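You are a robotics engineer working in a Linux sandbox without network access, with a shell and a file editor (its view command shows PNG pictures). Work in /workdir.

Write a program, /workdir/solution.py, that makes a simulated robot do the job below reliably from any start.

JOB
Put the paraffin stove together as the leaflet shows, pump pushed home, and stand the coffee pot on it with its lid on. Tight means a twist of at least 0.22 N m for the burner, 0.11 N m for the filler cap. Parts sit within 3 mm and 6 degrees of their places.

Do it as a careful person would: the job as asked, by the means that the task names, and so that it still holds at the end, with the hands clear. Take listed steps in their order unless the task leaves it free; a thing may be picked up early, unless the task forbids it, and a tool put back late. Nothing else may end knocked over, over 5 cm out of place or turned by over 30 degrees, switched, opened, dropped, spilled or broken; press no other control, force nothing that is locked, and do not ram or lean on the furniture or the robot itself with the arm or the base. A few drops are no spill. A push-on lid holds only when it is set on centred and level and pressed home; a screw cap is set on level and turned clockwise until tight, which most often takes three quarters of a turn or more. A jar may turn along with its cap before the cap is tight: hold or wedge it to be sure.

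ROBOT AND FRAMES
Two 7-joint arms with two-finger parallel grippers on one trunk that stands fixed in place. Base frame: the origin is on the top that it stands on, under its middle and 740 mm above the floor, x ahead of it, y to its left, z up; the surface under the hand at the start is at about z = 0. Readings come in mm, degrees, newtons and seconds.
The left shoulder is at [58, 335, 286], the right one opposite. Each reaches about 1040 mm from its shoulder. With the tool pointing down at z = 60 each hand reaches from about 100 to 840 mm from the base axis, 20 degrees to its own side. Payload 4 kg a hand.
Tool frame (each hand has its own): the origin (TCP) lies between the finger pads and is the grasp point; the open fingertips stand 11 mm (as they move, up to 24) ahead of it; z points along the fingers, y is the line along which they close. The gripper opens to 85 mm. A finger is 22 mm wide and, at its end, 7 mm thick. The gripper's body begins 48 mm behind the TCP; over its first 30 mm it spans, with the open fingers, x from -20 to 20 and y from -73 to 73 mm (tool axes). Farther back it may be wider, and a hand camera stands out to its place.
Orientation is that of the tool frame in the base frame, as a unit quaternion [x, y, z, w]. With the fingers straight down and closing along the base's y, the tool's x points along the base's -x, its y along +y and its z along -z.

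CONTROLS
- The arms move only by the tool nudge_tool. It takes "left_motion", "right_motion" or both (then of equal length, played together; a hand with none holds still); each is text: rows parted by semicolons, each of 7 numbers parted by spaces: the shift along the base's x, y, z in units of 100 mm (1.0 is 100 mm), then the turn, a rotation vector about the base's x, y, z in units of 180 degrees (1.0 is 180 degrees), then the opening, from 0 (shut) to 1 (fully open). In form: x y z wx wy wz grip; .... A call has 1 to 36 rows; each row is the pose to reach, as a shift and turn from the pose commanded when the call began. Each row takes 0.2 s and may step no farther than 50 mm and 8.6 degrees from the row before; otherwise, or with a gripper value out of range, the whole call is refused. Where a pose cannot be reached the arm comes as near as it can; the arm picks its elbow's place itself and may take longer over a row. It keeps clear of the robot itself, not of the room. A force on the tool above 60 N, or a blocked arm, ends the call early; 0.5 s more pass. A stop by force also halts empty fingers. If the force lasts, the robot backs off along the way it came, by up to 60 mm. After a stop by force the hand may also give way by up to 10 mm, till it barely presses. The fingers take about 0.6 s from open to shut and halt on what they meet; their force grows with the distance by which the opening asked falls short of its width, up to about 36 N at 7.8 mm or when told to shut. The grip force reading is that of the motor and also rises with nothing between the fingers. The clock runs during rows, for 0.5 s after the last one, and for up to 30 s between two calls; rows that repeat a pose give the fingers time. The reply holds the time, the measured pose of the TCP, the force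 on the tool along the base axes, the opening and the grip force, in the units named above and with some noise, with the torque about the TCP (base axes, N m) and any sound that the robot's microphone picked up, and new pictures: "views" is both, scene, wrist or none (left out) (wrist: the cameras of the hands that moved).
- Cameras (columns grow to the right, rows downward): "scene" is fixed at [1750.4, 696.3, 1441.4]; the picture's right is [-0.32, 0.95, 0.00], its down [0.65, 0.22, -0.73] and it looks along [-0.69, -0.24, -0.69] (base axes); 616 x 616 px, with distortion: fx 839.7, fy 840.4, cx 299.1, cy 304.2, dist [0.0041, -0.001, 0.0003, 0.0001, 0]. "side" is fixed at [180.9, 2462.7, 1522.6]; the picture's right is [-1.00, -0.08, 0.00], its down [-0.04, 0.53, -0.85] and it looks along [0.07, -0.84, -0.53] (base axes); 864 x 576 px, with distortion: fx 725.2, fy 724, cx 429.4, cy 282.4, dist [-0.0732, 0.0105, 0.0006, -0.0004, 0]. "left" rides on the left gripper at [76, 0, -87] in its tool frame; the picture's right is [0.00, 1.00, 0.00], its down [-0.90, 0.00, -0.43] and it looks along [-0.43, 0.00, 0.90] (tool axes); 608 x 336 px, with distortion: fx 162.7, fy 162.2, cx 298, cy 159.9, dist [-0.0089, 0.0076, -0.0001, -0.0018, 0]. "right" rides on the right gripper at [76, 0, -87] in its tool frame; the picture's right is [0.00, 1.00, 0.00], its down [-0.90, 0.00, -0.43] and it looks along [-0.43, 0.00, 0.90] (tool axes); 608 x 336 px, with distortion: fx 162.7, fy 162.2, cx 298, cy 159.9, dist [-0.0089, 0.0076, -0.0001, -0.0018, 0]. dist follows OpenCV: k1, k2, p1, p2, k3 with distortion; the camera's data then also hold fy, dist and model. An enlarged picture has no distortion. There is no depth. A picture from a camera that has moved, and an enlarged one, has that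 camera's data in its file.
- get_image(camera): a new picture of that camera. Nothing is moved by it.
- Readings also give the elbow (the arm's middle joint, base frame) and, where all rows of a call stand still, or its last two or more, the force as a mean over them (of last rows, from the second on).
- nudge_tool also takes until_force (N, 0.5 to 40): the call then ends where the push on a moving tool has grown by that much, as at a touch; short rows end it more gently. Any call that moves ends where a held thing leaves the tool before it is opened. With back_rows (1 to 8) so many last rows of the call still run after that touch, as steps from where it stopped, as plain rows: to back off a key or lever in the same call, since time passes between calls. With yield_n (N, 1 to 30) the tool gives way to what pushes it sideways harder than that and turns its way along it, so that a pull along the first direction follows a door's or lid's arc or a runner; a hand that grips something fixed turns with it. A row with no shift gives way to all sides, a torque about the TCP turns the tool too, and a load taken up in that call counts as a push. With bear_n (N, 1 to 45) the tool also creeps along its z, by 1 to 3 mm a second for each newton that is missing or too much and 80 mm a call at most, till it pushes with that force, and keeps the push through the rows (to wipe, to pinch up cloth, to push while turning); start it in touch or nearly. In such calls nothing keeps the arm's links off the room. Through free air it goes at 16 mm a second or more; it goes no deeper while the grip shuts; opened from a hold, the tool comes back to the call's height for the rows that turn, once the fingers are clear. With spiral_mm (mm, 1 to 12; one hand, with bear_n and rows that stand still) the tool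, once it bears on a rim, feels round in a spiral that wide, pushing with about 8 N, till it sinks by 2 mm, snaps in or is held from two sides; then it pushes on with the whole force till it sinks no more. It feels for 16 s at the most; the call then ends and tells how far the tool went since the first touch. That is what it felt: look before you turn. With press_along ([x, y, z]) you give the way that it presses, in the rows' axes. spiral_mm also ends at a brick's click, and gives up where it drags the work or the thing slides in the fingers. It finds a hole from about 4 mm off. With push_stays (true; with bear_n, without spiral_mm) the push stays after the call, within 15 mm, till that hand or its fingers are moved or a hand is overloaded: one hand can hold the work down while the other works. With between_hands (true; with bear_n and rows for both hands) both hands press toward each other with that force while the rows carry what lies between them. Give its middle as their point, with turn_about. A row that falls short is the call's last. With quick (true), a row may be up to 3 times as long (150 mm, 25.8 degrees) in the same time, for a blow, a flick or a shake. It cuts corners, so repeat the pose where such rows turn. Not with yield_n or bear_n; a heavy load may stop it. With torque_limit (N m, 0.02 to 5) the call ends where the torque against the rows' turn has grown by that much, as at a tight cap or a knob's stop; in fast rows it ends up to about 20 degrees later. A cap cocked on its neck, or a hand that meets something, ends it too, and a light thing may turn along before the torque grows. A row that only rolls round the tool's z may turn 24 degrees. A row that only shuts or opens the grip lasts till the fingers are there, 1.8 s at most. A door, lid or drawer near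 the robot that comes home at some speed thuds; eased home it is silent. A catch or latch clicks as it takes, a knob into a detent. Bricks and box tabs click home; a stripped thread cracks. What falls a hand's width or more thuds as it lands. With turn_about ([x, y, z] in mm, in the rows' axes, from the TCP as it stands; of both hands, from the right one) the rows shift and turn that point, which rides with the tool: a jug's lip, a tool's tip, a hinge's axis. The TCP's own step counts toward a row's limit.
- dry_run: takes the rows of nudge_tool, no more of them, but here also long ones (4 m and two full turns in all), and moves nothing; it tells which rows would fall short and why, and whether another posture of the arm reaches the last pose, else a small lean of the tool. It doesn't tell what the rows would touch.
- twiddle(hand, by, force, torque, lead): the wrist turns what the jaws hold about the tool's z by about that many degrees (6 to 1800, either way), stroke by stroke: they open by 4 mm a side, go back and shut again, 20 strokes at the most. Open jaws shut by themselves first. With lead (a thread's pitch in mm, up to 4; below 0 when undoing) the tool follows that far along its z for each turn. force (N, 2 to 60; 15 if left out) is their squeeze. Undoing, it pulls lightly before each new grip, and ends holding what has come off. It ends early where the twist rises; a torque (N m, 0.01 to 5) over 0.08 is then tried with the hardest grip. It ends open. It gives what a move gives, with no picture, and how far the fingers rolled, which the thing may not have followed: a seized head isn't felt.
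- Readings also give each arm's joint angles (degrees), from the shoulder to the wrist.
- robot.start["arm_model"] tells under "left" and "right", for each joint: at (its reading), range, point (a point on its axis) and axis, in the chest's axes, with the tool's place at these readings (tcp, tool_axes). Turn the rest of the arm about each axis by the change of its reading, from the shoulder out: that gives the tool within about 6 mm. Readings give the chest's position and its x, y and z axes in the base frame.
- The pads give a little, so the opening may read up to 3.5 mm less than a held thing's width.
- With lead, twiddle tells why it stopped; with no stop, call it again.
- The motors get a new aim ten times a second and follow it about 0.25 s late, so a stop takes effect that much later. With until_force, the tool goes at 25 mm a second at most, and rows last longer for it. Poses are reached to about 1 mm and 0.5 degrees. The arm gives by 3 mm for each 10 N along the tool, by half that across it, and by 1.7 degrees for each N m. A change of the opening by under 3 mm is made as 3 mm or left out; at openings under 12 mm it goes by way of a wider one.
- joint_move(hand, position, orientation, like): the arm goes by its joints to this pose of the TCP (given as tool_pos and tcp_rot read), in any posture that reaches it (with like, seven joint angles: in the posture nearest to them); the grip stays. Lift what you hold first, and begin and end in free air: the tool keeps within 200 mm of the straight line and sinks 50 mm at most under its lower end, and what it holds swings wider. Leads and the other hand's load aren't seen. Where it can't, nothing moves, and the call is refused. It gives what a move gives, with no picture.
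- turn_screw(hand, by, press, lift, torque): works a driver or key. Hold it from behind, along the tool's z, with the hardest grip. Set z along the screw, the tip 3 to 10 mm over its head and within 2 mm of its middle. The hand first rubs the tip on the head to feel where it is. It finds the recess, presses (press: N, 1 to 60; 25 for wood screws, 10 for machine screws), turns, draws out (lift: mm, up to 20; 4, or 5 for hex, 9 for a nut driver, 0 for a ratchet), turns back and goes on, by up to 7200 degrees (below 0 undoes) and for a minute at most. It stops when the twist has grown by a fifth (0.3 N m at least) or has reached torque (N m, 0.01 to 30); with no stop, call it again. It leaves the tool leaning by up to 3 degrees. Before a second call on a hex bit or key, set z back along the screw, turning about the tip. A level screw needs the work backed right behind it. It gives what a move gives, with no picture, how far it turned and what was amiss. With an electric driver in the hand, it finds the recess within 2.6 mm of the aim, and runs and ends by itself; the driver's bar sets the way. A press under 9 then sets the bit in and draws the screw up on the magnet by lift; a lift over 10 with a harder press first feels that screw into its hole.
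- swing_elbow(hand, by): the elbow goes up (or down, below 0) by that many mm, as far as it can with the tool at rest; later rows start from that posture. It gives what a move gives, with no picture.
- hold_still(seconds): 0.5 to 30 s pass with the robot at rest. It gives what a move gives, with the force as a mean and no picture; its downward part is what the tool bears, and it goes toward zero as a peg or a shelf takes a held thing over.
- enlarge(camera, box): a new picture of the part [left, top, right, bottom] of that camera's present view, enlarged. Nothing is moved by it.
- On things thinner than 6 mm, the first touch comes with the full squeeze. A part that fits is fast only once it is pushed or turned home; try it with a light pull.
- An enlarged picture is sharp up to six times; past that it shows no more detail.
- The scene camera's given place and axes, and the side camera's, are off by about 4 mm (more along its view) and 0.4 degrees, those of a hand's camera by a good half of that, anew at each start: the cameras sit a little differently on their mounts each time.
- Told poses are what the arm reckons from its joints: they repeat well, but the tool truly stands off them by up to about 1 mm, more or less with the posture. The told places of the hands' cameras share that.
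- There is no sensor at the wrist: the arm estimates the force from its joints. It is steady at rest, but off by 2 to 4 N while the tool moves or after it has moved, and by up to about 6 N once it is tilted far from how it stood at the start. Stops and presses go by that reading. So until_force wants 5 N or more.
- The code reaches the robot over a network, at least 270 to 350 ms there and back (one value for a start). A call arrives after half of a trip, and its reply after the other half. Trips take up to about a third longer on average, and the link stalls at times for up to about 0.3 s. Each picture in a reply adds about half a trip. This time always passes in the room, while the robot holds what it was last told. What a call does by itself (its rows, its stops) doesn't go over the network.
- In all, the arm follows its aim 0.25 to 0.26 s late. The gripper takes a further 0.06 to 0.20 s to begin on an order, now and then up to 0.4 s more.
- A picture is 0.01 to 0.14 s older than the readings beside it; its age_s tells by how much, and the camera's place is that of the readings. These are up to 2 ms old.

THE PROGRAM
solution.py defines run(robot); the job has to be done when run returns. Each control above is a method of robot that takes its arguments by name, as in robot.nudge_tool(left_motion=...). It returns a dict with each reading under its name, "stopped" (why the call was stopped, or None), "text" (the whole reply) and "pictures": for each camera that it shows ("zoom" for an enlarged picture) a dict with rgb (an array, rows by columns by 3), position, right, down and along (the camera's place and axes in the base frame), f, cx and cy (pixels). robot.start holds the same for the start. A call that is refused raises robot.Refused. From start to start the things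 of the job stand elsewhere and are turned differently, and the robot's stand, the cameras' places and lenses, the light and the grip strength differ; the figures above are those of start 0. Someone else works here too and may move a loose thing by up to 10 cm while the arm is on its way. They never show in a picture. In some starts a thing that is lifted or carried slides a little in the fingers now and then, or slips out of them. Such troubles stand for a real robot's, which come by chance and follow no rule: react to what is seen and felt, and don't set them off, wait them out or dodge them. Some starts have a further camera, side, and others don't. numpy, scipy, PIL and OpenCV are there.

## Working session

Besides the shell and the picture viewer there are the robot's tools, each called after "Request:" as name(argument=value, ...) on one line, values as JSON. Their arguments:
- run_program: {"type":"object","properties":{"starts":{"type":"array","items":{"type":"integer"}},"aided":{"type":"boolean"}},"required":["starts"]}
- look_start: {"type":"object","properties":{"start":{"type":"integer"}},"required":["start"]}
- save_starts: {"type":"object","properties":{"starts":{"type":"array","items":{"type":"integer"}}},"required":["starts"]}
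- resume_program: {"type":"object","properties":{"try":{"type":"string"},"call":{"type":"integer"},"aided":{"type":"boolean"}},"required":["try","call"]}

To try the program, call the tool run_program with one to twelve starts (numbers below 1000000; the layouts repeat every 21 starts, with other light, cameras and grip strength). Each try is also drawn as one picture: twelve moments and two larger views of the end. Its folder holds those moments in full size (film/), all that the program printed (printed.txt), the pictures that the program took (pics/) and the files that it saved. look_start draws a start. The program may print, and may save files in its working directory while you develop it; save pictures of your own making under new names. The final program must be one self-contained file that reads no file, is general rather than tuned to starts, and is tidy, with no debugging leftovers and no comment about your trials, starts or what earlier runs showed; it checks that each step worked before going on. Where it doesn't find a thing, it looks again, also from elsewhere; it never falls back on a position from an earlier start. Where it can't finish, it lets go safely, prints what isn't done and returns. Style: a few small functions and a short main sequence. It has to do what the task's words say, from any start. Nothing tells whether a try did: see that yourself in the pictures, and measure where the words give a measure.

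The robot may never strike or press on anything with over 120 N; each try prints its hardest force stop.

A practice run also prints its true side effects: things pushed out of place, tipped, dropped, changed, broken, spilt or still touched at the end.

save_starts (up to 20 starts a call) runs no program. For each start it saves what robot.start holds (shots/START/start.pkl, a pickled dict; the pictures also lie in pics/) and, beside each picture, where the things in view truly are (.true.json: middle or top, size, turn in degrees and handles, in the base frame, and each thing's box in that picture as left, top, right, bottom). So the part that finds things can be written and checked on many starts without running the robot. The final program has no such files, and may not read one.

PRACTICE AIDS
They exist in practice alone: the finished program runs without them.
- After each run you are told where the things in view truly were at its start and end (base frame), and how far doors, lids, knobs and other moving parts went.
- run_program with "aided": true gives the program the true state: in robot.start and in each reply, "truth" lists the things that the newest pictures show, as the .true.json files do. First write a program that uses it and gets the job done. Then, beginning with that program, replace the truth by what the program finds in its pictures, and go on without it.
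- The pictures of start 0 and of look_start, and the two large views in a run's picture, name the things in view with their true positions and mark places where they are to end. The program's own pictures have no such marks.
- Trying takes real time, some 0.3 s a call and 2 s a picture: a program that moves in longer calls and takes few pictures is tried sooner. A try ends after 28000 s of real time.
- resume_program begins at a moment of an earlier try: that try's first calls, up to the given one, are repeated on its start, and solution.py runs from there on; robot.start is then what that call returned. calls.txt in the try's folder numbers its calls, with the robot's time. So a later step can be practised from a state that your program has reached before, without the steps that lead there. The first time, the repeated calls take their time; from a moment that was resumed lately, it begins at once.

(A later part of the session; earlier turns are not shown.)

```bash
cd /workdir; sed -n 1400,1800p tmp/final.py
```

```text
def leg_grasps():
    """By the knee, best with the camera on the outside, where it sees the foot; a fallen one by its arm or its post."""
    knee, post = shift(-3, 0, 150), [shift(z=z) for z in (35, 75, 115)]
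    across = []
    for floor, extra in ((-7, 0), (-4, 3), (-1, 8)):
        across += dearer(pinches(9.6, both_ways(turn(Z, 90)), range(-36, 37, 18), floor=floor), extra)
    grasps = dearer(pinches(4, [knee]), 3) + pinches(4, [knee @ turn(Z, 180)])
    grasps += dearer(pinches(4, both_ways(shift(-17, 0, 151)), (-60, -48, 48, 60)), 8)
    for place in post:
        grasps += dearer(across, 12, place @ turn(X, 90)) + dearer(across, 12, place @ turn(X, -90))
        grasps += dearer(pinches(4, both_ways(np.eye(4)), range(-36, 37, 18), 5, -3.5), 12, place @ turn(Y, 90))
        grasps += dearer(pinches(4, both_ways(np.eye(4)), range(-36, 37, 18), 5, -3.5), 12, place @ turn(Y, -90))
    return grasps


def burner_grasps():
    """By the head, else by the nut."""
    nut = pinches(20.6, [shift(z=4)], (-110, -90, -70, 70, 90, 110), 6)
    nut += pinches(20.6, [shift(z=4)], (-150, 150, 180), 8)
    return pinches(47, [shift(z=43)], LEANS + (-60, 60, -72, 72)) + [g._replace(cost=min(g.cost, 15)) for g in nut]


def either_end(kind, grasps):
    """The grasps, and the like of them for the thing upside down."""
    return grasps + dearer(grasps, 3, SHAPES[kind].flip)


def cap_grasps(kind, height, floor):
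    """From above or below; one on its side is taken by its lower half, or at a slant that also suits it upright."""
    shape, width = SHAPES[kind], CAPS[kind]
    slanting = pinches(width, [frame(shape.middle)], (-60, -48, -36, 36, 48, 60), min(9, 0.6 * width - 11), 1.5)
    sideways = pinches(width, [shift(z=-1)], (-90, 90), 6) + pinches(width, [shift(z=1)], (-110, 110), 6)
    straight = either_end(kind, pinches(width, [shift(z=height)], floor=floor))
    return straight + dearer(slanting, 3) + [g._replace(cost=6) for g in sideways]


GRASPS = {
    "tank": pinches(17.8, shift(z=88) @ SPINS, LEANS[:5], floor=79),
    "pump": (pinches(19.6, both_ways(shift(z=87) @ turn(Y, -90)), depth=7)
             + dearer(pinches(13.8, both_ways(shift(z=59) @ turn(Y, -90)), depth=5), 9)),
    "filler cap": cap_grasps("filler cap", 12, 3),
    "spirit cup": cap_grasps("spirit cup", 10, 2),
    "burner": burner_grasps(),
    "small cap": cap_grasps("small cap", 20, 9),
    "large cap": cap_grasps("large cap", 21, 10),
    "leg": leg_grasps(),
    "ring": either_end("ring", pinches(46, both_ways(shift(57) @ turn(Z, 90) @ shift(z=10)), floor=1.5)),
    "pot": pot_grasps(),
    "lid": pinches(22, [shift(z=35)], floor=25) + dearer(pinches(76, [np.eye(4)], floor=-8), 3, turn(X, 180)),
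}


def cheapest(options):
    """Of options that begin with their cost, the best."""
    return min(options, key=lambda option: option[0], default=(np.inf, None))


def reaching(tools):
    """The poses that a hand passes as it comes to a grasp along its fingers."""
    return [tools @ shift(z=-back) for back in (HOVER, NEAR, 20, 8, 0)]


def lifting(tools):
    return reaching(tools) + [shift(z=25) @ tools, shift(z=60) @ tools]


def sliding(move, tools):
    under_way = [frame(part * move) @ tools for part in (0.25, 0.5, 0.75)]
    return reaching(tools) + under_way + reaching(frame(move) @ tools)[::2]


def way_costs(hand, way, obstacles, opening, weight):
    """How bad each of several ways is; way[k][i] is the k-th pose of the i-th of them."""
    stages = np.array([hand.inverse(poses) for poses in way])
    cost = np.max([hand.strain(postures, weight) for postures in stages], 0) + (tilt(way[0]) / 45) ** 2
    cost[(np.ptp(stages, axis=0) > [50, 50, 50, 50, 50, 50, 150]).any(1) | (way[0][:, 2, 2] > -0.15)] = np.inf
    gap = np.where(np.isfinite(cost), 40.0, 0)
    for postures in stages[::-1]:
        if (ok := gap > 0.5).any():
            gap[ok] = np.minimum(gap[ok], hand.clearance(postures[ok], obstacles, opening))
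    return np.where(gap > 0.5, cost + 6 / (1 + np.abs(gap)), np.inf)


def grasp_costs(hand, thing, pose, grasps, way, obstacles, borne=True):
    """For each grasp on the thing in that pose: how bad it is along the way, and the best pose for the tool."""
    tools = product(thing.variants(pose), np.array([grasp.pose for grasp in grasps]))
    cost, gapes = np.zeros(len(tools)), np.resize([grasp.gape for grasp in grasps], len(tools))
    for gape in set(gapes):
        cost[gapes == gape] = way_costs(hand, way(tools[gapes == gape]), obstacles, gape, borne * thing.weight)
    cost = cost.reshape(-1, len(grasps)) + [grasp.cost for grasp in grasps]
    return cost.min(0), tools[cost.argmin(0) * len(grasps) + np.arange(len(grasps))]


def seat_costs(hand, thing, step, grasps):
    """For each grasp: how bad it is for the step, the tool's pose at the seat, and the other hand's hold."""
    cell, base = hand.cell, hand.cell.the(step.base)
    goal, holds = base.pose @ step.seat, [(0, None)]

    def way(tools):
        poses = reaching(tools) + [frame(step.entry * part * goal[:3, 2]) @ tools for part in (0.5, 1)]
        return poses + [hover(step, goal) @ tools] + [tools @ turn(Z, angle) for angle in (40, 80, 120) if step.torque]

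    if step.holds:
        cost, tools = grasp_costs(hand.other, base, base.pose, step.holds, reaching, cell.obstacles(thing), False)
        if step.torque:
            above = cKDTree(ball_points(chain(apply(goal, 150 * Z), apply(goal, 400 * Z), 75, 6)))
            cost += (40 - hand.other.clearance(hand.other.inverse(tools), above, step.holds[0].gape)) / 10
        holds = [(cost[i], step.holds[i]) for i in np.argsort(cost)[:6] if np.isfinite(cost[i])]
    best = [(np.inf, None, None)] * len(grasps)
    for hold_cost, hold in holds:
        holder = hold and hand.other.body_points(base.pose @ hold.pose, base.pose @ hold.pose @ shift(z=-HOVER))
        cost, tools = grasp_costs(hand, thing, goal, grasps, way, cell.obstacles(thing, extra=holder))
        if step.torque:
            cost[tilt(tools) > 5 + 30 * (hand.held is thing)] = np.inf
        best = [cheapest([old, (new + hold_cost, tool, hold)]) for old, new, tool in zip(best, cost, tools)]
    return best


def hover(step, goal, height=32):
    """The shift from a seat to where the part waits before it."""
    return frame((step.entry + 7) * goal[:3, 2] + height * Z)


def free_spots(cell, thing, rest, number):
    """Poses in which the thing could be put on the table in that resting pose, clear of the others and among them."""
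    hull = ConvexHull([t.middle[:2] for t in cell.things] + [hand.shoulder[:2] for hand in cell.hands])
    places = shift(380) @ grid(260, 420, step=20)
    places = places[(places[:, :2, 3] @ hull.equations[:, :2].T + hull.equations[:, 2]).max(1) < 0]
    rest = frame(apply(rest, thing.shape.middle) * [-1, -1, 0] * (tilt(rest) > 5)) @ rest
    poses = product(places, (SPINS[:1] if thing.shape.symmetric and tilt(rest) < 5 else SPINS[::3]) @ rest)
    skin = thinned(thing.shape.skin, 15)
    points = skin @ poses[:, :3, :3].transpose(0, 2, 1) + poses[:, None, :3, 3]
    room = cell.obstacles(thing).query(points, distance_upper_bound=70)[0].min(1)
    order = np.argsort(norm(poses[:, :2, 3] - [380, 0], axis=1) / 12 - np.minimum(room, 60))
    poses = poses[order][room[order] > 15]
    _, unlike = np.unique(np.c_[poses[:, :2, 3] // 100, poses[:, :2, 0].round(2)], axis=0, return_index=True)
    return poses[np.sort(unlike)][:number]


def grasp_now(hand):
    return [Grasp(inv(hand.in_hand), hand.width, hand.gape, 0)]


def pick_costs(cell, thing, pose):
    obstacles = cell.obstacles(thing)
    return {hand: grasp_costs(hand, thing, pose, GRASPS[thing.kind], lifting, obstacles) for hand in cell.hands}


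def fit_costs(cell, thing, step, grasps):
    return {hand: np.array([option[0] for option in seat_costs(hand, thing, step, grasps)]) for hand in cell.hands}


def all_round(thing):
    """The thing's grasps, for a round thing from four sides."""
    return [g for spin in SPINS[::6 if thing.shape.symmetric else 24] for g in dearer(GRASPS[thing.kind], 0, spin)]


def sharing_costs(held, grasps):
    """For each of the grasps: how bad it is while the other hand holds the thing as well."""
    def room(grasp):
        stages = [(grasp.width, 0)] + [(grasp.gape, back) for back in (0, 15, 40)]
        spheres = np.vstack([hand_spheres(opening) - [0, 0, back, 0] for opening, back in stages])
        return np.c_[apply(grasp.pose, spheres[:, :3]), spheres[:, 3]]

    holder, spheres = cKDTree(ball_points(room(held))), np.array([room(grasp) for grasp in grasps])
    radii = spheres[..., 3] * np.where(spheres[..., 3] > 15, 1.3, 1)
    gap = (holder.query(spheres[..., :3], distance_upper_bound=80)[0] - radii).min(1)
    return np.where(gap > 0.5, 25 + 10 / (1 + np.abs(gap)), np.inf)


def meeting(taker, costs):
    """How this hand best takes the thing from the other, given what each grasp costs later on, and where in the air."""
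    giver, thing, options = taker.other, taker.other.held, []
    grasps, obstacles = all_round(thing), taker.cell.obstacles()
    costs = sharing_costs(*grasp_now(giver), grasps) + np.resize(costs, len(grasps))
    poses = MEETINGS @ frame(-thing.shape.middle)

    def offering(hand, grasp):
        far, near = (hand.inverse(tools) for tools in reaching(poses @ grasp.pose)[::4])
        cost = hand.strain(far) + hand.strain(near) + np.abs(far - near).max(1) / 10
        cost += beyond(hand.outward * (poses @ grasp.pose)[:, 1, 2], -0.5, 0.2)
        cost[np.isfinite(cost)] += 40 - hand.clearance(near[np.isfinite(cost)], obstacles)
        return cost

    offered = offering(giver, *grasp_now(giver))
    for i in np.argsort(costs)[:8]:
        cost = costs[i] + offered + offering(taker, grasps[i])
        options.append((cost.min(), grasps[i], poses[cost.argmin()]))
    cost, grasp, pose = cheapest(options)
    if not np.isfinite(cost):
        raise Failed(f"the {thing.kind} can't be handed over")
    return grasp, pose


def best_plan(thing, first, plans):
    """The best of the plans, with the grasp for it and the tool's pose, or None."""
    plan = min(plans, key=lambda plan: (first[plan.hand][0] + plan.cost).min())
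    cost = first[plan.hand][0] + plan.cost
    best = cost.argmin()
    return (plan, GRASPS[thing.kind][best], first[plan.hand][1][best]) if np.isfinite(cost[best]) else None


def choose(cell, thing, step):
    """How to take the thing for the step: straight there if that is handy, else by way of the table or of the
    other hand; or None."""
    grasps = GRASPS[thing.kind]
    first, last = pick_costs(cell, thing, thing.pose), fit_costs(cell, thing, step, grasps)
    plans = [Plan(last[hand], hand) for hand in cell.hands]

    def worse_than(limit):
        return min((first[plan.hand][0] + plan.cost).min() for plan in plans) > limit

    def relays(rest):
        for spot in free_spots(cell, thing, rest, 16):
            there = pick_costs(cell, thing, spot)
            onward = min((there[hand][0] + last[hand]).min() for hand in cell.hands)
            yield from (Plan(there[hand][0] + onward + 3, hand, spot) for hand in cell.hands)

    if worse_than(40 if thing.kind in IN_HOLDERS else 8):
        plans += relays(thing.next_rest)
    if worse_than(45) and thing.kind in WEIGHTS:
        plans += relays(thing.as_it_lay)
    if worse_than(60 if thing.kind in WEIGHTS else 45):
        sharing = np.array([sharing_costs(held, all_round(thing)).reshape(-1, len(grasps)).min(0) for held in grasps])
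        for _ in range(2):
            plans += [Plan((sharing + plan.cost).min(1), plan.hand.other, after=plan) for plan in plans]
    return best_plan(thing, first, plans)


def free_slides(cell, thing, fan, before=0 * X):
    """Shifts of the thing along the table, up to fan degrees off the way to the robot, that have nothing in their way
    after an earlier one."""
    skin, obstacles, lengths = thinned(thing.skin, 8) + before, cell.obstacles(thing), np.arange(0, 161, 10)
    for direction in turns(Z, fan, 15)[:, :3, :3] @ unit(thing.middle * [-1, -1, 0]):
        room = obstacles.query(skin + lengths[:, None, None] * direction, distance_upper_bound=30)[0].min(1)
        free = np.minimum.accumulate(room) > min(20, room[0] - 1)
        yield from (length * direction for length in lengths[free][4::4])


def choose_slide(cell, thing):
    """How to draw a heavy thing nearer where it stands too far out to be lifted with ease:
    hand, grasp, tool and shift, or None."""
    def remoteness(move):
        return min(beyond(norm((thing.middle + move - hand.shoulder)[:2]), 680, 10) for hand in cell.hands)

    def prospect(move):
        return min((remoteness(move + more) for more in free_slides(cell, thing, 75, move)), default=remoteness(move))

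    if thing.kind not in WEIGHTS or remoteness(0) <= 3:
        return None
    if min(cost.min() for cost, _ in pick_costs(cell, thing, thing.pose).values()) <= 1.5:
        return None
    grasps, obstacles, options = GRASPS[thing.kind], cell.obstacles(thing), []
    for move in (move for move in free_slides(cell, thing, 75) if remoteness(move) < remoteness(0) - 2):
        onward = remoteness(move) + prospect(move)
        for hand in cell.hands:
            cost, tools = grasp_costs(hand, thing, thing.pose, grasps, partial(sliding, move), obstacles, False)
            options.append((cost.min() + onward, (hand, grasps[cost.argmin()], tools[cost.argmin()], move)))
    cost, slide = cheapest(options)
    return slide if np.isfinite(cost) else None


def pushes(cell, thing, move):
    """For each hand: how bad it is to push the thing by that shift with shut fingers, and the tool's pose behind it."""
    way, skin = unit(move), thing.skin - thing.middle
    behind = (skin @ way)[np.abs(skin @ np.cross(Z, way)) < 12].min(initial=0) - PUSH_GAP - 7
    tips = frame(thing.middle * [1, 1, 0] + behind * way + 8 * Z)
    tools = tips @ product(SPINS, turns(Y, 36, 12)) @ DOWN @ shift(z=-fingertip(0))
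    for hand in cell.hands:
        cost = way_costs(hand, reaching(tools), cell.obstacles(), 0, 0)
        if (clear := np.isfinite(cost)).any():
            cost[clear] += way_costs(hand, sliding(move + PUSH_GAP * way, tools[clear]), cell.obstacles(thing), 0, 0)
        yield cost.min(), hand, tools[cost.argmin()]


def choose_push(cell, thing):
    """How to make room round the thing, by pushing it or a part beside it:
    what to push, hand, tool and shift, or None."""
    skin, options = thinned(thing.skin, 6), []
    now = cell.obstacles(thing).query(skin)[0].clip(0, 50).mean()
    for part in cell.things:
        if part.kind in GRASPS and thing.on_table and part.on_table and cKDTree(part.skin).query(skin)[0].min() < 25:
            others = cell.obstacles(thing, part)
            for move in (move for move in free_slides(cell, part, 180) if norm(move) < 100):
                if part is thing:
                    room = others.query(skin + move)[0]
                else:
                    room = np.minimum(others.query(skin)[0], cKDTree(part.skin + move).query(skin)[0])
                if (gain := room.clip(0, 50).mean() - now) > 2:
                    options += [(cost + part.weight - gain, (part, hand, tool, move))
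                                for cost, hand, tool in pushes(cell, part, move)]
    cost, push = cheapest(options)
    return push if np.isfinite(cost) else None


def trouble(cell, steps, limit=np.inf):
    """How awkward the steps that leave little choice of grasp are with the tank where it stands, up to the limit."""
    total, legs = 0, (thing for thing in cell.things if thing.kind == "leg")
    for step in steps:
        if (step.holds or step.kind == "leg") and total < limit:
            thing = cell.the(step.kind) if step.holds else next(legs)
            last = fit_costs(cell, thing, step, GRASPS[step.kind][:1 if step.torque else None])
            first = None if step.torque else pick_costs(cell, thing, thing.pose)
            cost = min(100, *((last[hand] + (first[hand][0] if first else 0)).min() for hand in cell.hands))
            total += cost if step.holds else max(0, cost - 8)
    return total


def choose_stand(cell, steps):
    """How to take the tank to a spot that is much handier for the steps, or None."""
    tank, plans, limit = cell.the("tank"), [], trouble(cell, steps) - 4
    if limit < 8:
        return None
    here, first = tank.pose, pick_costs(cell, tank, tank.pose)
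    for spot in free_spots(cell, tank, tank.next_rest, 48):
        tank.pose = spot
        onward, there = trouble(cell, steps, limit), pick_costs(cell, tank, spot)
        for hand in cell.hands:
            if (cost := (first[hand][0] + there[hand][0]).min() + onward) < limit:
                plans, limit = [Plan(there[hand][0], hand, spot)], cost
    tank.pose = here
    return best_plan(tank, first, plans) if plans else None


# ---------------------------------------------------------------- taking and placing

def close_on(hand, thing, tool, grasp):
    """From close by, goes on to the grasp and shuts the fingers."""
    hand.settle(tool @ shift(z=-NEAR))
    hand.move(tool, 5, until_force=12)
    arrived = apart(hand.pose, tool)[0] < 4.5
    if arrived:
        hand.set_grip(0)
    if not arrived or abs(hand.opening - grasp.width) > min(3, 0.5 + grasp.width / 3):
        let_go(hand)
        thing.lost = hand.other.held is not thing
        raise hand.snagged(tool, f"missed the {thing.kind}")


def pick(hand, thing, grasp, tool, lifts):
    """Takes the thing, keeping it in view as the hand comes near, and lifts it by those shifts.
    The grasp counts as a snag until it has held through the lift."""
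    thing.pose = tool @ inv(grasp.pose)
    hand.other.park()
    hand.set_grip(FULL)
    hand.travel(tool @ shift(z=-HOVER))
    for _ in range(4):
        if not recheck(hand.cell, thing, [hand.zoom(thing.corners, 18)]):
            raise thing.missed()
        near = thing.pose @ grasp.pose @ shift(z=-NEAR)
        if apart(tool, near)[1] > 30:
            thing.rest_at(thing.pose)
            raise Failed(f"the {thing.kind} lies the other way round")
        if apart(hand.pose, near)[0] < 2.5:
            break
        hand.set_grip(grasp.gape)
        hand.settle(near)
    thing.rest = thing.pose
    close_on(hand, thing, thing.pose @ grasp.pose, grasp)
    hand.hold(thing, grasp)
    hand.snags.append(hand.posture)
    for lift in lifts:
        hand.settle(frame(lift) @ hand.aim, 10)
    hand.snags.pop()


def let_go(hand):
    hand.held = None
    hand.set_grip(hand.gape)
    hand.move(hand.aim @ shift(z=-HOVER), 15)


def draw(thing, hand, grasp, tool, move):
    """Slides the thing along the table, and finds how far it has swung round the fingers."""
    pick(hand, thing, grasp, tool, [])
    hand.move(frame(move) @ hand.aim, 10)
    pivot, swings = frame(hand.pose[:3, 3]), product(turns(Z, 90, 1.5), grid(10, 10))
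    let_go(hand)
    thing.rest_at(frame(thing.pose[:3, 3] * [1, 1, 0], thing.rest[:3, :3]))
    if locate(hand.cell, thing, [hand.zoom(thing.corners, 60)], thing.pose, swings, (3, 3, 0, 0, 0, 3), pivot) < FOUND:
        raise thing.missed()
    thing.rest_at(thing.pose)


def push(thing, hand, tool, move):
    """Pushes the thing along the table with shut fingers; it is then to be looked for."""
    hand.other.park()
    hand.set_grip(0)
    hand.travel(tool @ shift(z=-HOVER))
    hand.settle(tool @ shift(z=-NEAR))
    if not hand.move(tool, 5, until_force=12):
        hand.move(frame(move + PUSH_GAP * unit(move)) @ tool, 4, until_force=15)
    thing.rest_at(frame(unit(move) * max(0, (hand.pose - tool)[:3, 3] @ unit(move) - PUSH_GAP)) @ thing.pose)
    thing.lost, thing.dropped = True, thing.kind not in WEIGHTS
    hand.move(frame(-5 * unit(move)) @ hand.pose, 5)
    hand.move(hand.aim @ shift(z=-HOVER), 15)


def hand_over(taker, costs):
    """Takes what the other hand holds, by a grasp that costs little later on."""
    giver, thing = taker.other, taker.other.held
```

```bash
cd /workdir; sed -n 1800,2190p tmp/final.py
```

```text
    giver, thing = taker.other, taker.other.held
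    grasp, pose = meeting(taker, costs)
    taker.park()
    giver.travel(pose @ inv(giver.in_hand))
    taker.set_grip(grasp.gape)
    taker.travel(thing.pose @ grasp.pose @ shift(z=-HOVER))
    look_in_hand(giver, [hand.zoom(thing.corners, 15) for hand in (giver, taker)])
    close_on(taker, thing, thing.pose @ grasp.pose, grasp)
    taker.hold(thing, grasp)
    let_go(giver)


def tool_for(hand, spot):
    """The tool's pose with the held thing on that spot, or None where the hand can't put it there."""
    (cost,), (tool,) = grasp_costs(hand, hand.held, shift(z=3) @ spot, grasp_now(hand), lifting, hand.cell.obstacles())
    return shift(z=-3) @ tool if np.isfinite(cost) else None


def set_down(hand, spot):
    """Puts the held thing on the table."""
    thing, tool = hand.held, tool_for(hand, spot)
    if tool is None:
        raise Failed(f"the {thing.kind} can't be put down as planned")
    spot = tool @ hand.in_hand
    hand.travel(shift(z=60) @ tool)
    hand.settle(shift(z=35) @ tool)
    look_in_hand(hand, [hand.zoom(thing.corners, 15)])
    hand.settle(shift(z=30) @ spot @ inv(hand.in_hand))
    hand.move(shift(z=-3) @ spot @ inv(hand.in_hand), 2, until_force=6)
    let_go(hand)
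    thing.rest_at(spot)


def on_stove(cell, pose):
    return bool(norm((pose - cell.the("tank").pose)[:2, 3]) < 110 and pose[2, 3] > 15)


def put_aside(hand):
    """Sets the held thing back, or on the table wherever there is room; at worst just as it hangs in the fingers."""
    thing, hanging = hand.held, DOWN @ hand.in_hand
    hanging[2, 3] += max(fingertip(hand.width), -apply(hanging, thing.shape.corners)[:, 2].min())
    hand.other.park()
    if not on_stove(hand.cell, thing.rest) and tool_for(hand, thing.rest) is not None:
        return set_down(hand, thing.rest)
    for rest in (thing.next_rest, *thing.tumbles, hanging):
        for spot in free_spots(hand.cell, thing, rest, 40):
            if tool_for(hand, spot) is not None:
                set_down(hand, spot)
                if rest is hanging:
                    thing.lost = thing.dropped = True
                    raise Failed(f"the {thing.kind} had to be put down as it hung in the fingers")
                return
    raise Failed(f"there is no room to put the {thing.kind} down")


def started(cell, step):
    """Whether a part that is pushed or screwed in is some way in already, so that it must not be lifted."""
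    off = inv(cell.the(step.base).pose @ step.seat) @ cell.the(step.kind).pose
    return bool(step.holds) and norm(off[:2, 3]) < 5 and abs(off[2, 3]) < min(20, step.entry - 6) and tilt(off) < 8


def way_out(cell, step):
    """The shifts that lift the step's part clear; one that hangs in the mouth of its seat is drawn out first."""
    goal = cell.the(step.base).pose @ step.seat
    *aside, out = apply(inv(goal), cell.the(step.kind).pose[:3, 3])
    hanging = step.kind == "pump" and norm(aside) < 10 and out < step.entry + 5
    return [] if started(cell, step) else [(step.entry + 10 - out) * goal[:3, 2]] * int(hanging) + [60 * Z]


def back_off(cell, step):
    """Takes the hands clear after something went wrong; a held part stays in its hand."""
    goal = cell.the(step.base).pose @ step.seat
    for hand in sorted(cell.hands, key=lambda hand: not hand.held):
        hand.aim = hand.pose
        if hand.duty in ("parked", "watching") or hand.pose[2, 3] > 300:
            continue
        with suppress(Failed):
            if hand.held and not started(cell, step):
                near = norm((hand.held.pose - goal)[:3, 3]) < step.entry + 20
                hand.move(frame((step.entry + 20) * goal[:3, 2] if near else 30 * Z) @ hand.pose, 5)
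            else:
                let_go(hand)


def look_before_seat(hand, step, goal, busy=None):
    """Finds the held part and its base anew; a part that can't be made out is put down, to be taken afresh."""
    if not look_in_hand(hand, watch(hand, hand.held, hand.cell.the(step.base), apply(goal, step.entry * Z), busy)):
        put_aside(hand)
        raise Failed(f"the {step.kind} could not be made out in the fingers")


def bring(hand, step, seat):
    """Carries the held part to just before its seat."""
    goal = hand.cell.the(step.base).pose @ seat
    tool = goal @ inv(hand.in_hand)
    hand.other.park()
    hand.travel(hover(step, goal) @ tool)
    busy = hand.body_points(hand.pose, tool, tool @ shift(z=-HOVER))
    look_before_seat(hand, step, goal, busy)


def line_up(hand, step, seat):
    """Moves the part before its seat, and looks, until it is in line with it. Gives the tool's pose at the seat."""
    base = hand.cell.the(step.base)
    for _ in range(4):
        goal = base.pose @ seat
        tool = goal @ inv(hand.in_hand)
        hand.settle(hover(step, goal, 0) @ tool)
        look_before_seat(hand, step, goal)
        distance, angle = apart(tool, base.pose @ seat @ inv(hand.in_hand))
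        if distance < 2.5 and angle < 1.5:
            break
    return base.pose @ seat @ inv(hand.in_hand)


def steady(hand, base, hold):
    """Takes hold of the tank."""
    tool = base.pose @ hold.pose
    hand.set_grip(hold.gape)
    hand.travel(tool @ shift(z=-HOVER))
    close_on(hand, base, tool, hold)
    hand.duty = "holding"


def shortfall(hand, tool, way):
    return (hand.pose[:3, 3] - tool[:3, 3]) @ way


def lower(hand, step, tool, way):
    """Sets the part on its seat; where it meets an edge, it is tried a little to each side.
    Gives the tool's pose at the seat."""
    for aside in (0 * X, *2 * SPINS[::4, :3, 0]):
        aim = frame(aside) @ tool
        hand.settle(frame((step.entry + 3) * way) @ aim)
        hand.move(frame(-step.past * way) @ aim, 2, until_force=9)
        if shortfall(hand, aim, way) <= step.slack:
            return aim
        hand.move(frame((step.entry + 3) * way) @ aim, 5)
    raise Failed(f"the {step.kind} didn't go in")


def insert(hand, step, tool, way):
    """Puts the pump's leather into the tube. Gives the tool's pose at the seat."""
    hand.settle(frame((step.entry + 3) * way) @ tool)
    hand.move(frame((step.entry - 20) * way) @ tool, 3, until_force=9)
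    return tool


def push_home(hand, step, tool, way):
    """Pushes the pump in, step by step, until the hands have come as close together as it takes."""
    holder = hand.other.pose
    hand.move(frame(12 * way) @ tool, 3, until_force=20)
    if shortfall(hand, tool, way) > 25:
        raise Failed("the pump didn't go in")
    for _ in range(20):
        short = shortfall(hand, tool, way) - shortfall(hand.other, holder, way)
        force = hand.read("contact_force") @ way
        if force > 48 or (short < 1 and force > 12):
            break
        hand.move(frame(-3 * way) @ hand.aim, 2)
    hand.move(frame(max(0, force) / 1.4 * way) @ hand.aim, 3)


def screw(hand, step, tool, way):
    """Starts the thread with the part as it is held, then takes it squarely and turns it until it is tight.
    Where the fingers go on slipping round it, less of a margin over the twist that it needs has to do."""
    thing = hand.held
    axis, start = frame((tool @ hand.in_hand)[:3, 3]), hand.aim
    if shortfall(hand, tool, way) > 2.5:
        poses = [shift(z=-0.2 * i) @ axis @ turn(Z, -8 * i) @ inv(axis) @ start for i in range(1, 12)]
        hand.play(poses, torque_limit=0.6)
    square = thing.variants(tool @ hand.in_hand) @ GRASPS[thing.kind][0].pose
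    square = min(square, key=lambda pose: apart(pose, tool)[1])
    height, hand.held, stops = max(0, shortfall(hand, tool, way)), None, 0
    hand.set_grip(hand.width + 12)
    for torque in step.torque * np.interp(range(30), (15, 22), (1, 0.75)):
        hand.settle(shift(z=height) @ square)
        stopped = hand.command("twiddle", hand=hand.side, by=120, lead=1.5, torque=float(torque), force=20)
        height, stops = max(0, height - 0.5), stops + ("twist" in str(stopped))
        if stops == 2:
            break
    else:
        raise Failed(f"the {thing.kind} doesn't come tight")
    hand.aim = hand.pose


def lean_in(hand, step, tool, way):
    """Leans a leg inward as far as its socket lets it, so that it won't give under the ring and the pot."""
    pivot = tool @ hand.in_hand @ shift(z=step.entry / 2)
    hand.move(pivot @ turn(Y, -1.4) @ inv(pivot) @ tool)


def sits(hand, thing, step, limit=2.5):
    """Whether the part is seen in its place, no more than limit mm to the side."""
    cell, base = hand.cell, hand.cell.the(step.base)
    views = watch(hand, thing, base, apply(base.pose @ step.seat, step.entry * Z))
    goal = base.pose @ step.seat
    moves = grid(6, 6, 14) if step.kind != "pump" else grid(14, 14, 4)
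    thing.lost = not locate(cell, thing, views, goal, moves, FREE, frame(apply(goal, thing.shape.middle)))
    off = inv(goal) @ thing.pose
    *aside, out = apply(off, thing.shape.middle) - thing.shape.middle
    angle = np.degrees(np.arccos(min(1, off[2, 2]))) if thing.shape.symmetric else apart(off, np.eye(4))[1]
    in_place = not thing.lost and norm(aside) < limit and abs(out) < 2.8 and angle < min(5, 2 * limit + 0.3)
    thing.level, thing.dropped = thing.pose[2, 3], thing.lost or (thing.dropped and not in_place)
    if not thing.lost and step.loose and tilt(thing.pose) < 2:
        thing.rest_at(frame(thing.middle) @ turn(Z, heading(thing.pose)) @ frame(-thing.shape.middle))
        if thing.shape.symmetric and norm(aside) < 6 and abs(out) < 2.8:
            thing.offset = (thing.pose - goal)[:3, 3] * [1, 1, 0]
    return in_place


def centre(hand, step):
    """Sets a loose part that was lifted off the stove back where the same camera saw it, less its offset."""
    thing = hand.held
    goal = frame(-thing.offset) @ thing.rest
    hand.travel(hover(step, goal, 10) @ goal @ inv(hand.in_hand))
    look_in_hand(hand, [hand.zoom(thing.corners, 15)])
    lower(hand, step, goal @ inv(hand.in_hand), Z)
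    let_go(hand)
    thing.rest_at(goal)


def install(hand, step):
    """Fits the part that the hand holds; any but a loose one is checked and becomes part of its base."""
    cell, thing, base = hand.cell, hand.held, hand.cell.the(step.base)
    if thing.offset is not None:
        return centre(hand, step)
    (_, tool, hold), = seat_costs(hand, thing, step, grasp_now(hand))
    seat = inv(base.pose) @ tool @ hand.in_hand
    if not started(cell, step):
        bring(hand, step, seat)
        tool = step.enter(hand, step, line_up(hand, step, seat), (base.pose @ seat)[:3, 2])
    if hold:
        steady(hand.other, base, hold)
    if step.finish:
        step.finish(hand, step, tool, (base.pose @ seat)[:3, 2])
    let_go(hand)
    thing.rest_at(base.pose @ seat)
    if hold:
        let_go(hand.other)
    if not step.loose:
        if not sits(hand, thing, step):
            raise Failed(f"the {thing.kind} doesn't sit in its place")
        if step.kind == "leg":
            base.shape = base.shape.carrying(thing.shape, inv(base.pose) @ thing.pose)
        else:
            base.shape = base.shape.joined(thing.shape, step.seat)
        cell.things.remove(thing)


# ---------------------------------------------------------------- the job

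# A part goes to its seat on its base along the seat's z, of which the last "entry" mm lie in or on the base.
# It may stop "slack" mm short when it is first set on, and is aimed "past" mm beyond. "holds" are the other hand's
# grasps on the tank meanwhile. A "loose" part has nothing to hold it in place; it is centred to that many mm.
Step = namedtuple("Step", "kind base seat entry slack past enter finish holds torque loose",
                  defaults=(2, 2, lower, None, (), 0, 0))
ANY_HOLD = socket_holds(*SOCKETS)
STEPS = [
    Step("pump", "tank", TUBE @ shift(z=27), 67, enter=insert, finish=push_home, holds=socket_holds(SOCKETS[1])),
    Step("filler cap", "tank", FILLER_STUD @ shift(z=78), 10, 7.5, finish=screw, holds=ANY_HOLD, torque=0.2),
    Step("spirit cup", "tank", shift(z=90), 14, 5),
    Step("burner", "tank", shift(z=93), 11, 8, finish=screw, holds=ANY_HOLD, torque=0.35),
    Step("small cap", "tank", shift(z=137), 14, 6, past=8),
    Step("large cap", "tank", shift(z=137), 22, 6, past=8),
    *(Step("leg", "tank", socket @ shift(z=20), 38, 6, past=6, finish=lean_in) for socket in SOCKETS),
    Step("ring", "tank", shift(z=176), 9, 5, past=0.5, loose=1.4),
    Step("pot", "tank", shift(z=186), 3, 8, past=0.5, loose=1.7),
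    Step("lid", "pot", shift(z=81.5), 11, 5, past=1.5, loose=2.5),
]
TRIES = 15


def carry_out(thing, plan, grasp, tool, lifts=(60 * Z,)):
    pick(plan.hand, thing, grasp, tool, lifts)
    while plan.after:
        plan = plan.after
        hand_over(plan.hand, plan.cost)
    if plan.spot is not None:
        set_down(plan.hand, plan.spot)


def fetch(cell, thing, step):
    """Gets the part into a hand that can fit it. Gives that hand."""
    for _ in range(8):
        for hand in cell.hands:
            if hand.held is thing:
                if np.isfinite(fit_costs(cell, thing, step, grasp_now(hand))[hand][0]):
                    return hand
                put_aside(hand)
        if slide := choose_slide(cell, thing):
            draw(thing, *slide)
        elif choice := choose(cell, thing, step):
            carry_out(thing, *choice, way_out(cell, step))
        else:
            if shove := choose_push(cell, thing):
                push(*shove)
            thing.lost = True
            raise Failed(f"neither hand can take the {thing.kind} to its place")
    raise Failed(f"the {thing.kind} can't be got hold of in the right way")


def make_room(cell):
    """Moves the tank where both hands can't work well on it as it stands."""
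    for hand in cell.hands:
        if hand.held:
            put_aside(hand)
    if choice := choose_stand(cell, STEPS):
        carry_out(cell.the("tank"), *choice)


def review(cell):
    """Looks from two sides at the loose parts on the stove.
    From the first that is off centre on, they count as not fitted."""
    steps = [step for step in STEPS[:cell.fitted] if step.loose]
    if not steps or any(hand.held for hand in cell.hands):
        return
    ring = cell.the("ring")
    for hand in by_handiness(cell, ring):
        hand.other.park()
        if hand.go_see(ring.middle, 280, 50, (), cell.things):
            break
    for number, step in enumerate(steps, cell.fitted - len(steps)):
        thing = cell.the(step.kind)
        limit = min(2.9, (step.loose if step is steps[-1] else 2.2) + 0.15 * thing.refits)
        centred = sits(hand, thing, step, limit)
        if not centred or (step.kind == "pot" and norm((thing.pose - ring.pose)[:2, 3]) > max(2.5, limit)):
            cell.fitted, thing.refits = number, thing.refits + 1
            raise Failed(f"the {step.kind} is not seen in the middle of its place")


def uncover(cell):
    """Takes the later parts off the stove again where an earlier one has to be set right."""
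    for thing in [cell.the(step.kind) for step in STEPS[:cell.fitted:-1] if step.loose]:
        if on_stove(cell, thing.pose) and not any(hand.held for hand in cell.hands):
            choice = best_plan(thing, pick_costs(cell, thing, thing.pose), [Plan(0, hand) for hand in cell.hands])
            if not choice:
                thing.lost = True
                raise Failed(f"neither hand can take the {thing.kind} off the stove")
            carry_out(thing, *choice)
        for hand in cell.hands:
            if hand.held is thing:
                put_aside(hand)


def assemble(cell):
    """Fits the parts that are still to be fitted."""
    review(cell)
    uncover(cell)
    for step in STEPS[cell.fitted:]:
        install(fetch(cell, cell.the(step.kind), step), step)
        cell.fitted += 1
        review(cell)


def persist(cell, action):
    """Tries the action until it works; after each failure the hands draw back and whatever is missing is looked for."""
    failures = Counter()
    while failures[cell.fitted] < TRIES:
        try:
            find_lost(cell)
            return action(cell)
        except Failed as trouble:
            print(f"Trying again: {trouble}.")
            failures[cell.fitted] += 1
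            back_off(cell, STEPS[min(cell.fitted, len(STEPS) - 1)])
    raise Hopeless(f"{TRIES} tries failed")


def clear_hands(cell):
    for hand in 3 * cell.hands:
        with suppress(Failed):
            if hand.held:
                put_aside(hand)
            hand.park()


def run(robot):
    cell = Cell(robot)
    try:
        survey(cell)
        persist(cell, make_room)
        persist(cell, assemble)
        print("The stove is put together and the pot stands on it with its lid on.")
    except (Failed, Hopeless) as trouble:
        left = ", ".join(step.kind for step in STEPS[cell.fitted:])
        print(f"Stopped: {trouble}.", f"Not fitted: {left}." if left else "The last check is not done.")
    clear_hands(cell)
```

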